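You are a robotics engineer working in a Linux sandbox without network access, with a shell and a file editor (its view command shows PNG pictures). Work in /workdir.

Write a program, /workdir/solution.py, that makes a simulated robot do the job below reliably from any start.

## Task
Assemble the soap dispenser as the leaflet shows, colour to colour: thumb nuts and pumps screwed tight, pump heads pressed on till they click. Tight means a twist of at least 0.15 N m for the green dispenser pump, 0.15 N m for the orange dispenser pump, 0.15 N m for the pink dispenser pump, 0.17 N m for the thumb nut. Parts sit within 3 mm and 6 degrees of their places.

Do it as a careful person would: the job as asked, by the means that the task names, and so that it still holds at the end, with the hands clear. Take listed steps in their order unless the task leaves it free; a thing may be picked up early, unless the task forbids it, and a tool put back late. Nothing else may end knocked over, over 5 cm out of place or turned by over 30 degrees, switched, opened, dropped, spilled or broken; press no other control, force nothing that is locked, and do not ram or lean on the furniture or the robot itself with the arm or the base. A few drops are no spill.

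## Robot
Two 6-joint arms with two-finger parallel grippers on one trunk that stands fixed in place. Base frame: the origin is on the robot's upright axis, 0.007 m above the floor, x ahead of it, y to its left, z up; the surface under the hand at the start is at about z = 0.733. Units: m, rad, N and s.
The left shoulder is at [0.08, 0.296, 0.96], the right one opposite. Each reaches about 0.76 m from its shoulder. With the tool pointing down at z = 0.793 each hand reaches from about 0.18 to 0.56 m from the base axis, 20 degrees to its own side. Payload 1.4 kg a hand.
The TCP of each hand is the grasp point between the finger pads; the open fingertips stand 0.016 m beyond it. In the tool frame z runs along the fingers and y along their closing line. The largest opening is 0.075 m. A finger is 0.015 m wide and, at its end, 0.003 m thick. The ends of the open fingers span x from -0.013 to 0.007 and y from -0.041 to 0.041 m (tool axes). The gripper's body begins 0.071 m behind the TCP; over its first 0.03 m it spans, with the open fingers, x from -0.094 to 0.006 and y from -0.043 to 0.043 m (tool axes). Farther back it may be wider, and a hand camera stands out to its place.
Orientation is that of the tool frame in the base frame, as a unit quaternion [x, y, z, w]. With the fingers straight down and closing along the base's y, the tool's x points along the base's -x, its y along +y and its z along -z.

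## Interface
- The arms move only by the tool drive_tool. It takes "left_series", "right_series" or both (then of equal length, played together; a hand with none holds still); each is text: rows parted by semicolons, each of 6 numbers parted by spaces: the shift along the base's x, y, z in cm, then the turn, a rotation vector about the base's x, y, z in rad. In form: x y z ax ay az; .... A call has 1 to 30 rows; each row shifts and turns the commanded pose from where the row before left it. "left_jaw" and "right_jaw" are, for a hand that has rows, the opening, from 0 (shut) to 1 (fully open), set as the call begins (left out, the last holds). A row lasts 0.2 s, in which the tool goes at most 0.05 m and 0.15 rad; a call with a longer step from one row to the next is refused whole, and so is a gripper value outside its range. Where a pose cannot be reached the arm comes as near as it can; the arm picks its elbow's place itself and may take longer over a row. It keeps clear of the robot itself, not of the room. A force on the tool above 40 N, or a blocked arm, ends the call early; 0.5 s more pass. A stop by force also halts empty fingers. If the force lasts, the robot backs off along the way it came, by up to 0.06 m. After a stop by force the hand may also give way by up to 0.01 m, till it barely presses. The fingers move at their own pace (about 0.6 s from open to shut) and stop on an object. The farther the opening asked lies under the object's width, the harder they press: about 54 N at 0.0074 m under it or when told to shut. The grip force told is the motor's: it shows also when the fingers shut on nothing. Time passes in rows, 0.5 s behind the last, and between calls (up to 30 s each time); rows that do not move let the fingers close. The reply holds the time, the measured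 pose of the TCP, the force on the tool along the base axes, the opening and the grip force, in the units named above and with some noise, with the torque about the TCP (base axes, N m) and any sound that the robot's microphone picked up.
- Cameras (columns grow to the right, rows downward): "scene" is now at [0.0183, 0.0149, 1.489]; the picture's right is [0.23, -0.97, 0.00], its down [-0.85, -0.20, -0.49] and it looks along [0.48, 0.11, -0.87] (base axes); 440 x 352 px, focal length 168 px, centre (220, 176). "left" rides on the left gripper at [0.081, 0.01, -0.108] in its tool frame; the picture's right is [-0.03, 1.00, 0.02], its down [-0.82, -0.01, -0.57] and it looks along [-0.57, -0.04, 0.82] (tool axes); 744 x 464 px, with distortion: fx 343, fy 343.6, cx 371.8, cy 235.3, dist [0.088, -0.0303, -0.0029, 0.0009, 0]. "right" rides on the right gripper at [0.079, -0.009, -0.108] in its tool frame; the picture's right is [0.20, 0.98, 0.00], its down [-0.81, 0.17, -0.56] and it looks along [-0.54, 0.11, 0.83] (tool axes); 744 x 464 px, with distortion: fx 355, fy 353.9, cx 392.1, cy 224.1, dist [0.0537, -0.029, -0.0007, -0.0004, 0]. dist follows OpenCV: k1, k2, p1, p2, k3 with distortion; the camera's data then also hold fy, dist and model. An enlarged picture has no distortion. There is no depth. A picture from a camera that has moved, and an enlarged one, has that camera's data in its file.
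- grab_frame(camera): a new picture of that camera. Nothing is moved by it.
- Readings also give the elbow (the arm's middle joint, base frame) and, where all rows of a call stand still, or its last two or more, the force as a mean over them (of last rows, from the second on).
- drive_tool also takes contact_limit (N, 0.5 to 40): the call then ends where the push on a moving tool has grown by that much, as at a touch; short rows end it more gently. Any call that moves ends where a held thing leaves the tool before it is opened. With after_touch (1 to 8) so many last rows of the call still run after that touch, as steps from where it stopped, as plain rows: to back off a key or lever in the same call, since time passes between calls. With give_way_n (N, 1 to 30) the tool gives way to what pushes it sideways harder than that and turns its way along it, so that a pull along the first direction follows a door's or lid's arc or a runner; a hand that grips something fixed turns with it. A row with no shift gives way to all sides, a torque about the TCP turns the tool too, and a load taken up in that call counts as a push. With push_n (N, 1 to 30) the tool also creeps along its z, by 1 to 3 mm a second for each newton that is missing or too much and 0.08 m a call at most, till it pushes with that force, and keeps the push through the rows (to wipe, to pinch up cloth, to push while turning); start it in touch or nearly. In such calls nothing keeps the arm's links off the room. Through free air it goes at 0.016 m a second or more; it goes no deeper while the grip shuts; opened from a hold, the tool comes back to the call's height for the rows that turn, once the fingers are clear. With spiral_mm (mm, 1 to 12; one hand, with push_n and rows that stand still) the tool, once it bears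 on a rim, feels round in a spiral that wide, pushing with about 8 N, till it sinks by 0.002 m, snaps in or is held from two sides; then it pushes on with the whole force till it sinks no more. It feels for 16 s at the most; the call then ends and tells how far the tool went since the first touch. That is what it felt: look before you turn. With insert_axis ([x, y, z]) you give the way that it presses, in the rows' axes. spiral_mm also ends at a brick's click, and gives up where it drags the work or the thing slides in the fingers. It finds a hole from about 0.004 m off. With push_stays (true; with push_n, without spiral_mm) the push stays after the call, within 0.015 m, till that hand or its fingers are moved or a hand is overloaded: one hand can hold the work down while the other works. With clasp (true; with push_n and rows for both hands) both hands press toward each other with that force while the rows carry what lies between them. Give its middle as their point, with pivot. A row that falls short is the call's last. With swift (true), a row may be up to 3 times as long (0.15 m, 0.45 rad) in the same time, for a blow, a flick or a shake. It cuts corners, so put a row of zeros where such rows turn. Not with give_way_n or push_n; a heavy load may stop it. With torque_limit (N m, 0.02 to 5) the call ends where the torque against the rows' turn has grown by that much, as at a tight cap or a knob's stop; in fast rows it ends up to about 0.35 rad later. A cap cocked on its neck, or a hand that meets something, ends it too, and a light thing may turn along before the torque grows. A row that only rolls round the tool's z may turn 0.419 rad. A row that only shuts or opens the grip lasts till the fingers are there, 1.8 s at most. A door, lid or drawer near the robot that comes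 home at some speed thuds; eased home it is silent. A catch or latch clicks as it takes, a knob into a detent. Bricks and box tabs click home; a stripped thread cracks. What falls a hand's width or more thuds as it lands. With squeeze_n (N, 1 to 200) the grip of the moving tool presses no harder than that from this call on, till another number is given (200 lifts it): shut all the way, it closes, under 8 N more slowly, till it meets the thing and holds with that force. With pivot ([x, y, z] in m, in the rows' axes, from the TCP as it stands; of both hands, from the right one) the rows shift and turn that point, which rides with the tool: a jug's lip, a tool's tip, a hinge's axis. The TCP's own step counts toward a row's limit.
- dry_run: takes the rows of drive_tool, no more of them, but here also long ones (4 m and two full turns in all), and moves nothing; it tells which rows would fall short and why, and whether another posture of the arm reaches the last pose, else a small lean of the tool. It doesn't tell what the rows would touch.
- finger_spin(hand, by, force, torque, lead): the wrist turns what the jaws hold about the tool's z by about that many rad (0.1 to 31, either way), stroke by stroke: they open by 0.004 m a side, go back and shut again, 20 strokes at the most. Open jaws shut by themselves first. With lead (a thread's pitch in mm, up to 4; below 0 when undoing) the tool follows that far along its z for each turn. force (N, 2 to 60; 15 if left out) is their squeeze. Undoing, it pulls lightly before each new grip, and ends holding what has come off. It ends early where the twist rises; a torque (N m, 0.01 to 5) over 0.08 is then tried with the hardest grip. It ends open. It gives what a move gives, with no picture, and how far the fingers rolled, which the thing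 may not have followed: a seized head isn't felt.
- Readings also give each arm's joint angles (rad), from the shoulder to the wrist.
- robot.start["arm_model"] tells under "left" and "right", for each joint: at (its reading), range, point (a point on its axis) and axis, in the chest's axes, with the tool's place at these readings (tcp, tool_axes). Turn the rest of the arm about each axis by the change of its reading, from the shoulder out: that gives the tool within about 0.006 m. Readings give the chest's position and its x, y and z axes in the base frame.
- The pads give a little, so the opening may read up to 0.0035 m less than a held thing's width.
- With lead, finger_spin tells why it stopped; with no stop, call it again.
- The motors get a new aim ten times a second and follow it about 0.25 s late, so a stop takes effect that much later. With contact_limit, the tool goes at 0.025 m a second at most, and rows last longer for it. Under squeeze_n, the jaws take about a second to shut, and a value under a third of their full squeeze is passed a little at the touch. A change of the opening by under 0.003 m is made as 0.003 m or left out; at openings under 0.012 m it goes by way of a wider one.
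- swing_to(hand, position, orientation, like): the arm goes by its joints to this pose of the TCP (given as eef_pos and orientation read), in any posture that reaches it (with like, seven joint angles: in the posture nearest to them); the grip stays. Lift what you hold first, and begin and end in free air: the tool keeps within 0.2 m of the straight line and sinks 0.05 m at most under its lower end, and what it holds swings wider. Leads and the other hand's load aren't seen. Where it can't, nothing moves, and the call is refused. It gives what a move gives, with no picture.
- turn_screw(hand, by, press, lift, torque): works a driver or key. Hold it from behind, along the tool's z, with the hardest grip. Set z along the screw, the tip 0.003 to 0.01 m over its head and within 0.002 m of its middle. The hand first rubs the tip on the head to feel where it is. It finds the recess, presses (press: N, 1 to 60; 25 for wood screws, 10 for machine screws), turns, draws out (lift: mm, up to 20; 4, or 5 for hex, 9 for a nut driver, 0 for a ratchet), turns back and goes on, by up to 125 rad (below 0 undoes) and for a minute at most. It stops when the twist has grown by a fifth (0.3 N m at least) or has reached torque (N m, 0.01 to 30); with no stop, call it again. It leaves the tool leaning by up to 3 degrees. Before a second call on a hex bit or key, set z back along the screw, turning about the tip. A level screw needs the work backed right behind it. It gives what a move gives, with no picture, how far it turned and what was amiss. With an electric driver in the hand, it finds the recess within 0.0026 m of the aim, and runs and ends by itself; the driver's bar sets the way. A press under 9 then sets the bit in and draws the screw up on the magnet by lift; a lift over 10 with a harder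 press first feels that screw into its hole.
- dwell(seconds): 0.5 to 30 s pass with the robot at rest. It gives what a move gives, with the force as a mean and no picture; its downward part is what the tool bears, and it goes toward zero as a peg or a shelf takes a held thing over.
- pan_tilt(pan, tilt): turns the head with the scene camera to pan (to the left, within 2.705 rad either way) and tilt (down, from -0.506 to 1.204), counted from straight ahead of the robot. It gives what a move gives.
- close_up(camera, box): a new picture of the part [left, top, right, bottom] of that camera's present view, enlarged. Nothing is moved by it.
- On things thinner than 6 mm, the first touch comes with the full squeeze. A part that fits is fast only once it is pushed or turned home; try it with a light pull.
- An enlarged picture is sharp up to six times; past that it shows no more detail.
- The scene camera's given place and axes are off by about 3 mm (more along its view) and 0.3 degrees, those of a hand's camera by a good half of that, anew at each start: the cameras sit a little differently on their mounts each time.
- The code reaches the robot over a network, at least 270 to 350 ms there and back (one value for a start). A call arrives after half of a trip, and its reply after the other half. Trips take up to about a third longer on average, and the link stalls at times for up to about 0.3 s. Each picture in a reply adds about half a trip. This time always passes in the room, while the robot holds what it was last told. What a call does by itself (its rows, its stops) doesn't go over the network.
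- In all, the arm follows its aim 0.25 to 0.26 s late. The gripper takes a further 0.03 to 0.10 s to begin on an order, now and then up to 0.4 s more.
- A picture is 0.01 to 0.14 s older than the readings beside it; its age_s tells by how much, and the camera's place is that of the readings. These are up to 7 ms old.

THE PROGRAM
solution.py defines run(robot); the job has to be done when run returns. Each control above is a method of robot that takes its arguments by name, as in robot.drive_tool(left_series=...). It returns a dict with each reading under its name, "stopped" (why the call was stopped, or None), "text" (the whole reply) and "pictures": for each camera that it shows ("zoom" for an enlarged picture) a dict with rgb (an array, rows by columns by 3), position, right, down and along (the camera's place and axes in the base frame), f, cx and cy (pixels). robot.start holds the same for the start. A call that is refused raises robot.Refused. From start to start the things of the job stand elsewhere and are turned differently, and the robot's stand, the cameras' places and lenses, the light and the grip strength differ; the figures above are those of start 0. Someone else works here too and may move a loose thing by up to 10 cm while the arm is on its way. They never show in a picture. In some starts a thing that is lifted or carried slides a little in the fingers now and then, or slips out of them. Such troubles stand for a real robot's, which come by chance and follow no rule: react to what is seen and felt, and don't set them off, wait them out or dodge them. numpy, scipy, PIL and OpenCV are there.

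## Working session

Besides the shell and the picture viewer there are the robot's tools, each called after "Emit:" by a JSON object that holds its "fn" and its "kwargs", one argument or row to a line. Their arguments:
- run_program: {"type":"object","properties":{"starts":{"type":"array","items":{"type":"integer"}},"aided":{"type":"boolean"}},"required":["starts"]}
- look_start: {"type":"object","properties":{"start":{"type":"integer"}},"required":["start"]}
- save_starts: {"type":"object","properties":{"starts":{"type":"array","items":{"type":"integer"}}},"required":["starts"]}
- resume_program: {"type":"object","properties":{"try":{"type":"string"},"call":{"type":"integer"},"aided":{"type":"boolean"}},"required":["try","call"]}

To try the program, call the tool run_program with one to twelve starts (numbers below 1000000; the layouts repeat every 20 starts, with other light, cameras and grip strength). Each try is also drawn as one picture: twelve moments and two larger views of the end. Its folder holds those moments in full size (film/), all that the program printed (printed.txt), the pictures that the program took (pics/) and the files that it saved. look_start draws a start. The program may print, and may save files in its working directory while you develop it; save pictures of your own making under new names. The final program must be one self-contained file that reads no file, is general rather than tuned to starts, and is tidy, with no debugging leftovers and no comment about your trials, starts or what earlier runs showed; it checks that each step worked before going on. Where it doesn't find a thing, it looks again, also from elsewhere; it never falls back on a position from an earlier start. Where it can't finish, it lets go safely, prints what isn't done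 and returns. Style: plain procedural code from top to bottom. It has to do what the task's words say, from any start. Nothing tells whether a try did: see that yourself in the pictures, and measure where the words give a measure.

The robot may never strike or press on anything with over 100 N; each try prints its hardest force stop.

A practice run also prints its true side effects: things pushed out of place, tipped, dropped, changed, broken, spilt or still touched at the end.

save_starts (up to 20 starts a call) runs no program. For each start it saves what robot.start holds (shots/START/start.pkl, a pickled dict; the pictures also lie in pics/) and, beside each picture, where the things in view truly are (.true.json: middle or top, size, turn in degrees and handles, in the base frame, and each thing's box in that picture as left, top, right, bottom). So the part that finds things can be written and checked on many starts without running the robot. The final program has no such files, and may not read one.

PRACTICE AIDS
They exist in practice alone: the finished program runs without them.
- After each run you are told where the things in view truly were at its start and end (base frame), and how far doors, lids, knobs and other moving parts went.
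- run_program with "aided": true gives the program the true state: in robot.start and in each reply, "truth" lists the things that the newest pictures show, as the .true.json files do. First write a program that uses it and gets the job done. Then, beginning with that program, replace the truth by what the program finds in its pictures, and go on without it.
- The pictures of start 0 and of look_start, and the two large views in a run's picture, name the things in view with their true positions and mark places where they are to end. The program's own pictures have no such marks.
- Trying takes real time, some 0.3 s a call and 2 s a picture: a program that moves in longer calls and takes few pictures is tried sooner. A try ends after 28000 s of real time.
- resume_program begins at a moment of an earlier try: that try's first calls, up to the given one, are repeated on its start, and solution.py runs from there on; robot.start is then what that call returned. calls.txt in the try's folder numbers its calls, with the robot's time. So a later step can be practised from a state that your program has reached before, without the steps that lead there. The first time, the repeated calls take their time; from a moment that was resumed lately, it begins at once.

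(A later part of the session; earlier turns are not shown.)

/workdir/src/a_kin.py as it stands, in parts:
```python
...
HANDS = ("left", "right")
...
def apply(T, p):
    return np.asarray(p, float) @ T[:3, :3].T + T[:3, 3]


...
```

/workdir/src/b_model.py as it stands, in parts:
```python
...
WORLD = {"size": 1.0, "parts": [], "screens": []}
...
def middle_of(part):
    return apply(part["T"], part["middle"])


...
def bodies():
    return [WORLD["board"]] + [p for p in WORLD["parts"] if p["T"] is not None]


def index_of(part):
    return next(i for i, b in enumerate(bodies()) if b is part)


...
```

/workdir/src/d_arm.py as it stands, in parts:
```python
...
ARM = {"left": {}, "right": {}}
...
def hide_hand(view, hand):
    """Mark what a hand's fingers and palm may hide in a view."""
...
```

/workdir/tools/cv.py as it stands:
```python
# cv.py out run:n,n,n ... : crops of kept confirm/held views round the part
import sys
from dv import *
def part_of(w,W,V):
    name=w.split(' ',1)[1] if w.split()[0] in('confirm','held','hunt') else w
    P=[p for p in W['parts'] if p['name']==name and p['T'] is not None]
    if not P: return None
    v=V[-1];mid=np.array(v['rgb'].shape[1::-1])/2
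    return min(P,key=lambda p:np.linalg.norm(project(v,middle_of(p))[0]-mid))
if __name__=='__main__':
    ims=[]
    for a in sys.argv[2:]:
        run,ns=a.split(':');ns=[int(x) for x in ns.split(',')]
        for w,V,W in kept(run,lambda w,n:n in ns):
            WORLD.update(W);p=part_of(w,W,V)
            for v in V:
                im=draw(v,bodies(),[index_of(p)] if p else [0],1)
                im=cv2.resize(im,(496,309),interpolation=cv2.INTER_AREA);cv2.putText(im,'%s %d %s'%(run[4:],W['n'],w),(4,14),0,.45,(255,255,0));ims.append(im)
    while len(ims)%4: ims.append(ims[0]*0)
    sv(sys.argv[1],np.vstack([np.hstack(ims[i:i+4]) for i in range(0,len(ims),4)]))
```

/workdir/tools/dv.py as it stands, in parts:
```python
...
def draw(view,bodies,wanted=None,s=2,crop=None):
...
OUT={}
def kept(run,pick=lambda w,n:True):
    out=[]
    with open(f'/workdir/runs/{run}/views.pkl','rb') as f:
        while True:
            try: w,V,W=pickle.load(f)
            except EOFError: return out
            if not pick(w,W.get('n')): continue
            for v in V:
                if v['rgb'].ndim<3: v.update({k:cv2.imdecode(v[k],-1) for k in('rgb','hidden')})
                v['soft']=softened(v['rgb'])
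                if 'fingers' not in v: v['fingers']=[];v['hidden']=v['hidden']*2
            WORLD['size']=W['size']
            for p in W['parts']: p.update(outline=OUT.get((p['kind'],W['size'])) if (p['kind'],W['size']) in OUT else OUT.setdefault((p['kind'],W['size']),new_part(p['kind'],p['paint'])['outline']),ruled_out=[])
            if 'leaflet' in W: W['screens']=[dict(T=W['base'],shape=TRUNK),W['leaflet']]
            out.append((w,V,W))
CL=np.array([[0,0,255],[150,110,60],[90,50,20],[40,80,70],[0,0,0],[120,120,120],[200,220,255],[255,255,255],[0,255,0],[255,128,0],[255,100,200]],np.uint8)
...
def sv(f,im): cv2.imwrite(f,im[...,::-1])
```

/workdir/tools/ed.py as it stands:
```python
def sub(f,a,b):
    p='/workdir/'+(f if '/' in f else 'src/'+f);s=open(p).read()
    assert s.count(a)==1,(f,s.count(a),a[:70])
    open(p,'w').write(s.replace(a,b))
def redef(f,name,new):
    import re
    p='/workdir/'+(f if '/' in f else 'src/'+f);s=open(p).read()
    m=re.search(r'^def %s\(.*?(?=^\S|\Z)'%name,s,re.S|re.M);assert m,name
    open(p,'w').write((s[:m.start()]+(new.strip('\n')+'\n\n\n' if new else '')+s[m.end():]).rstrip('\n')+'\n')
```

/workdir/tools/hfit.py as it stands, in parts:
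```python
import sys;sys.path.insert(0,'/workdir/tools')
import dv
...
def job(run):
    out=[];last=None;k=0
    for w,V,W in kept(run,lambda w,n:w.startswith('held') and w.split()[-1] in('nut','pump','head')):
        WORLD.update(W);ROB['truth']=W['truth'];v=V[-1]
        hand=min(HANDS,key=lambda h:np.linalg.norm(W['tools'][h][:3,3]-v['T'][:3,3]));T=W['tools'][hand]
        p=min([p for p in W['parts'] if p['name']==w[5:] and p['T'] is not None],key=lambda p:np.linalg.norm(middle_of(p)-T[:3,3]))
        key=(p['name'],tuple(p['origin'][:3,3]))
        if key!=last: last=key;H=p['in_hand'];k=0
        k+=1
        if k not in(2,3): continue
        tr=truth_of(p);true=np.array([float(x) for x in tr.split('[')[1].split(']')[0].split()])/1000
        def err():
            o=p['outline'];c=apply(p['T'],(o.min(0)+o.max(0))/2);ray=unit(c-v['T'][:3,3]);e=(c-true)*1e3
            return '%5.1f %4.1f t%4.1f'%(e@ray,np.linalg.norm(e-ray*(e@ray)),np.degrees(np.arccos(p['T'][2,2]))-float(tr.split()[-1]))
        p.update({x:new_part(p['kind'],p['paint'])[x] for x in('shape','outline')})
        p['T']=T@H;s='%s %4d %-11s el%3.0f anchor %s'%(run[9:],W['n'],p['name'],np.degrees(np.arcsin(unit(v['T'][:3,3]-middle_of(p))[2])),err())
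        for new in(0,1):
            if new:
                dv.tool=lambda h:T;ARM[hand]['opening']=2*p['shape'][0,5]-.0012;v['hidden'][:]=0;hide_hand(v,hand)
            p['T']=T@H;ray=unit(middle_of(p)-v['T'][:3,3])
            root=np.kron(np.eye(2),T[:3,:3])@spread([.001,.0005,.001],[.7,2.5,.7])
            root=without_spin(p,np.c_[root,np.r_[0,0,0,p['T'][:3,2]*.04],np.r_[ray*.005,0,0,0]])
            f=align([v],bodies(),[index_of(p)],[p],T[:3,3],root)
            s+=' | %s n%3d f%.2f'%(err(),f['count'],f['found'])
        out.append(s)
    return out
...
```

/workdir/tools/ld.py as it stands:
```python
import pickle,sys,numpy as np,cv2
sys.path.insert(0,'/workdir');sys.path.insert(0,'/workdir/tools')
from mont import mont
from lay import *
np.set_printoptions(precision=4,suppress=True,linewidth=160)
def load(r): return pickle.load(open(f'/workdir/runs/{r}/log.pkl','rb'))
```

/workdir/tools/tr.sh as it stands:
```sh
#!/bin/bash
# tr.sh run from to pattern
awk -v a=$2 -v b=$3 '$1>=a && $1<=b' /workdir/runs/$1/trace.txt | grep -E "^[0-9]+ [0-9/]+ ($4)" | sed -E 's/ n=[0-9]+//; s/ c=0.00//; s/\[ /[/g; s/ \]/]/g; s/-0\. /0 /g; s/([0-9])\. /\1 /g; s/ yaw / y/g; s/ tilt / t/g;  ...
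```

```bash
cd /workdir; python3 - <<'E'
import sys;sys.path.insert(0,'/workdir/tools')
from ed import *
sub('tools/dv.py',"def kept(run,pick=lambda w,n:True):\n    out=[]\n","def kept(*a): return list(lazy(*a))\ndef lazy(run,pick=lambda w,n:True):\n")
sub('tools/dv.py',"except EOFError: return out","except EOFError: return")
sub('tools/dv.py',"            out.append((w,V,W))","            yield w,V,W")
sub('tools/hfit.py',"in kept(run","in lazy(run");sub('tools/hfit.py',"Pool(8)","Pool(2)")
E
cd tools; OMP_NUM_THREADS=1 timeout 400 python3 hfit.py
```

```text
101  253 nut         el 84 anchor   0.6  0.8 t 0.2 |  -1.9  1.1 t-1.0 n 83 f0.51 |   0.3  1.1 t-1.4 n103 f0.39
101  375 nut         el -1 anchor  -1.1  1.7 t 0.6 |   0.3  0.9 t-0.1 n 95 f0.89 |   0.4  0.9 t-0.2 n122 f0.84
102  220 nut         el 56 anchor  -1.2  0.9 t-0.1 |  -2.2  0.6 t-1.5 n 73 f0.77 |  -2.2  0.6 t-1.7 n 99 f0.71
102  349 nut         el -1 anchor  -0.8  1.1 t-0.4 |  -2.8  1.0 t-1.8 n 97 f0.87 |  -2.7  0.9 t-1.8 n126 f0.77
105  220 nut         el  7 anchor  -1.1  0.9 t-0.3 |  -4.5  1.8 t 2.8 n138 f0.64 |  -3.3  1.5 t 1.5 n169 f0.54
105  266 nut         el 75 anchor  -2.1  7.2 t-0.7 |  -4.8  7.3 t 0.5 n107 f0.67 |  -4.6  7.4 t 0.4 n155 f0.64
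105  297 nut         el -1 anchor   2.5  6.3 t-5.5 |  14.0  5.2 t-7.6 n158 f0.87 |  14.0  5.2 t-7.7 n182 f0.88
105  419 nut         el 26 anchor  -1.9  0.8 t-1.5 |  -0.5  1.2 t-0.9 n 88 f0.76 |  -0.2  1.2 t-0.8 n115 f0.70
105  598 nut         el 25 anchor  -2.5  5.4 t 0.8 |  -2.6  6.0 t 0.9 n 86 f0.91 |  -2.6  6.0 t 0.9 n118 f0.78
105  761 nut         el 15 anchor  -2.7  8.6 t 1.3 |  -3.2  8.9 t 0.8 n 94 f0.84 |  -3.1  8.9 t 0.8 n133 f0.78
109  411 nut         el  7 anchor  -2.1  1.1 t 0.1 |  -4.2  1.1 t 1.1 n119 f0.72 |  -3.7  1.1 t 0.7 n164 f0.62
109  871 nut         el 85 anchor  -0.7  0.8 t-61.5 |   2.0  1.5 t-61.3 n 81 f0.57 |   2.1  1.5 t-61.3 n100 f0.49
112  213 nut         el  6 anchor  -1.3  1.6 t 0.5 |  -3.2  1.6 t-0.3 n119 f0.69 |  -2.8  1.6 t-0.3 n158 f0.66
112  388 nut         el 86 anchor  -0.0  0.7 t-0.7 |   2.7  0.3 t-0.4 n101 f0.54 |   4.4  0.7 t 0.4 n125 f0.57
nut median [-1.2 -2.2 -2.1] mad [1.35 2.55 2.1 ]
101  534 orange pump el -1 anchor   0.4  0.8 t 0.1 |  -1.6  0.7 t 2.1 n211 f0.73 |  -1.4  0.7 t 1.8 n234 f0.65
101  673 green pump  el 17 anchor  -0.3  0.8 t-2.3 |  -0.8  0.6 t 0.1 n233 f0.66 |  -0.7  0.6 t 0.0 n258 f0.64
101  772 pink pump   el 18 anchor   0.9  1.0 t 0.1 |  -0.8  1.0 t-0.6 n233 f0.81 |  -0.4  1.1 t-0.3 n260 f0.80
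102  563 green pump  el 17 anchor   0.9  0.3 t 0.5 |  -0.0  1.1 t 0.3 n244 f0.80 |   0.2  1.1 t 0.2 n276 f0.76
102  663 pink pump   el 16 anchor  -0.4  0.8 t-0.5 |  -1.9  0.4 t 0.1 n250 f0.72 |  -1.1  0.4 t-0.3 n273 f0.72
102  779 orange pump el 18 anchor  -1.6  1.1 t 0.1 |  -2.2  0.7 t-0.5 n243 f0.72 |  -2.0  0.8 t-0.4 n273 f0.71
105 1087 green pump  el 10 anchor   1.4  1.5 t-0.1 |   1.3  0.8 t-1.3 n218 f0.72 |   1.1  0.8 t-1.4 n243 f0.71
105 1179 pink pump   el 21 anchor   0.7  0.5 t 0.6 |   1.3  0.4 t 0.2 n253 f0.68 |   1.3  0.4 t 0.3 n277 f0.66
105 1279 orange pump el 20 anchor   0.4  0.1 t-0.3 |  -0.1  0.3 t-0.9 n250 f0.62 |  -0.2  0.3 t-0.9 n279 f0.61
105 1450 orange pump el 20 anchor   0.8  0.8 t 0.6 |   0.2  0.7 t 0.2 n250 f0.64 |   0.1  0.6 t 0.2 n280 f0.65
105 1624 orange pump el 84 anchor  -1.4  0.9 t-0.3 |  -0.9  0.6 t-0.3 n263 f0.73 |  -0.8  0.6 t-0.3 n288 f0.70
114  736 pink pump   el  8 anchor   0.0  1.4 t 1.1 |   0.0  0.7 t 0.9 n225 f0.81 |  -1.1  0.8 t 1.5 n251 f0.73
114  930 pink pump   el  7 anchor   1.0  0.7 t 0.2 |  -2.1  0.1 t 2.2 n223 f0.77 |  -1.7  0.1 t 2.0 n256 f0.74
114 1115 orange pump el  7 anchor   0.1  0.8 t-0.5 |  -1.0  0.4 t 0.9 n224 f0.78 |  -1.0  0.4 t 0.8 n258 f0.79
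pump median [ 0.4 -0.8 -0.5] mad [0.9  1.35 0.9 ]
101  903 orange head el  6 anchor  -0.2  0.3 t-5.0 |  -0.3  0.6 t-0.1 n168 f0.83 |  -0.5  0.6 t-0.6 n255 f0.83
101  934 orange head el 27 anchor   1.9  0.8 t-0.4 |   1.2  0.8 t-0.9 n190 f0.72 |   1.2  0.8 t-0.9 n231 f0.71
101 1000 pink head   el 28 anchor   1.0  0.6 t 0.1 |   0.7  0.5 t 0.3 n156 f0.89 |   0.6  0.5 t 0.4 n219 f0.86
101 1042 green head  el 27 anchor   0.4  0.4 t-0.4 |   0.3  0.6 t-0.7 n159 f0.81 |   0.3  0.7 t-0.8 n219 f0.77
102  884 green head  el 44 anchor  -1.3  0.9 t-0.2 |  -0.6  0.9 t-0.5 n156 f0.78 |  -0.7  0.9 t-0.5 n196 f0.76
102  926 orange head el 25 anchor   0.1  1.7 t 0.4 |  -0.3  1.3 t-0.2 n159 f0.81 |  -0.3  1.3 t-0.2 n220 f0.70
102  962 pink head   el 26 anchor  -0.3  1.1 t-0.1 |  -0.3  1.0 t-0.5 n164 f0.82 |  -0.3  1.0 t-0.5 n226 f0.71
105   58 pink head   el 31 anchor  -0.8  0.5 t 0.4 |  -4.5  0.6 t 0.6 n131 f0.50 |  -4.1  0.7 t 0.8 n183 f0.51
105 1726 orange head el 73 anchor  -0.2  0.8 t 0.6 |   0.3  1.4 t 0.1 n127 f0.50 |  -0.3  1.3 t 0.3 n163 f0.56
105 1769 green head  el 64 anchor   0.2  0.5 t 0.4 |  -0.3  0.5 t 0.2 n 86 f0.66 |  -0.3  0.5 t 0.2 n125 f0.55
105 1842 pink head   el 81 anchor   0.3  0.8 t 0.2 |   9.1  1.7 t 0.2 n131 f0.44 |   9.5  1.7 t 0.3 n144 f0.47
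114 1513 pink head   el 55 anchor  -1.3  0.2 t 0.2 |  -0.1  0.6 t 0.3 n137 f0.43 |   0.4  0.5 t 0.5 n172 f0.37
114 1554 pink head   el 28 anchor  -0.5  0.8 t 0.0 |  -0.8  0.7 t-0.6 n160 f0.69 |  -0.9  0.8 t-0.6 n226 f0.72
114 1633 orange head el 85 anchor  -0.9  0.5 t 0.3 |   7.6  1.4 t 1.0 n122 f0.48 |   7.5  1.4 t 1.1 n134 f0.55
head median [-0.2  0.1  0.1] mad [0.75 0.75 0.75]
```

```bash
cd /workdir/tools; cat > /tmp/n.py <<'E'
import sys;sys.path.insert(0,'/workdir/tools')
import dv
from cv import *
ims=[]
for run,n in (('019_start114',1633),('019_start105',1842),('019_start101',903),('019_start105',598),('019_start105',761),('019_start109',871)):
    w,V,W=next(lazy(run,lambda w,m:w.startswith('held') and m==n));WORLD.update(W);v=V[-1]
    hand=min(HANDS,key=lambda h:np.linalg.norm(W['tools'][h][:3,3]-v['T'][:3,3]));T=W['tools'][hand]
    p=min([p for p in W['parts'] if p['name']==w[5:] and p['T'] is not None],key=lambda p:np.linalg.norm(middle_of(p)-T[:3,3]))
    p['T']=T@p['in_hand'];dv.tool=lambda h:T;ARM[hand]['opening']=2*p['shape'][0,5]-.0012;v['hidden'][:]=0;hide_hand(v,hand)
    im=draw(v,bodies(),[index_of(p)],2,(apply(p['T'],p['outline'].mean(0)),620));ims.append(im)
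sv('/tmp/a.png',np.vstack([np.hstack(ims[:3]),np.hstack(ims[3:])]))
E
python3 /tmp/n.py; cd ..; tools/tr.sh 019_start105 577 600 'do|held|grip|seen' 170; tools/tr.sh 019_start109 849 875 'do|held|grip|seen' 170
```

```text
577 do nut left True lean 30 [118.9 0 100.] y90 t0.0
582 seen nut f=0.74 s=0.24 [-0.1 -0.1 0.5][-1.7 0.3 0.2] at [56.2 -215.5 2.4] y0 t38.0 TRUE [57.2 -214  1.] y-168 t39
585 seen nut f=0.76 s=0.26 c=0.01 [0.1 0.5 0.7][0.2 0.2 0.2] at [56.3 -215  3.1] y0 t38.2 TRUE [57.2 -214  1.] y-168 t39
588 grip 22.5 23.57
591 held nut f=0.77 s=0.31 [0.2 0.4 -1.2][-0.1 1.3 0.] at [54.5 -214.3 31.7] y0 t39.6 TRUE [55 -213.5 28.8] y-168 t40
591 held nut f=0.78 s=0.31 [0.4 0.4 -1.4][-0.1 1.4 0.] at [54.6 -214.2 32.] y0 t39.7 TRUE [55 -213.5 28.8] y-168 t40
595 held nut f=0.87 s=0.32 [0 0.1 -0.3][-0.1 -0.3 0.1] at [113.7 0.9 111.8] y90 t1.0 TRUE [118.2 -0.2 106.2] y-75 t0
595 held nut f=0.88 s=0.32 [0.1 0.1 -0.4][-0.1 -0.3 0.1] at [113.6 0.9 111.8] y90 t1.1 TRUE [118.2 -0.2 106.2] y-75 t0
598 held nut f=0.93 s=0.36 [0 0 -0.][0 0 0.] at [117.5 1.4 114.5] y90 t0.2 TRUE [118.2 -0.2 106.2] y-75 t0
598 held nut f=0.93 s=0.36 [0 0.1 -0.][0 0 0.] at [117.5 1.4 114.5] y90 t0.2 TRUE [118.2 -0.2 106.2] y-75 t0
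849 do nut left True lean -40 [-117.6 0 99.] y30 t0.0
854 seen nut f=0.38 s=0.15 c=-0.00 [-1.9 -1.6 -0.2][0 0 -3.3] at [101 -0.4 101.3] y-109 t90.0 TRUE [103.2 -1.1 101.1] y111 t28
857 seen nut f=0.42 s=0.15 c=-0.00 [-0.3 0.2 0.5][0 0 0.5] at [100.8 -0.3 101.9] y-109 t90.0 TRUE [103.2 -1.1 101.1] y111 t28
860 grip 22.7 23.33
863 held nut f=0.45 s=0.18 [0.2 -0.1 0.9][0 0.2 -0.] at [98.2 -0.5 125.2] y-108 t88.6 TRUE [99.7 -1.4 124.7] y110 t26
863 held nut f=0.45 s=0.19 [-1.1 0 2.4][0 0.2 -0.] at [100.1 -1.1 125.2] y-108 t88.6 TRUE [100.4 -0.8 125.7] y110 t27
868 held nut f=0.53 s=0.13 [-0.7 0.9 0.1][-0.1 -0.9 -0.1] at [-120.2 -1.4 118.8] y30 t1.3 TRUE [-120.1 0.1 117.8] y-127 t62
868 held nut f=0.54 s=0.22 [0.8 0.8 -1.6][0 -0.1 -0.] at [-120.2 -1.2 121.1] y30 t0.6 TRUE [-120.1 0.1 117.8] y-127 t62
871 held nut f=0.54 s=0.21 [-0.6 0.7 1.3][-0.1 1.6 -0.1] at [-119.7 -0.5 114.8] y30 t1.5 TRUE [-118.5 1.3 112.9] y-127 t62
871 held nut f=0.36 s=0.11 [-2.3 0.5 -0.5][-0.1 -13.1 -0.] at [-119.6 -0.3 114.9] y30 t13.3 TRUE [-118.5 1.3 112.9] y-127 t62
```

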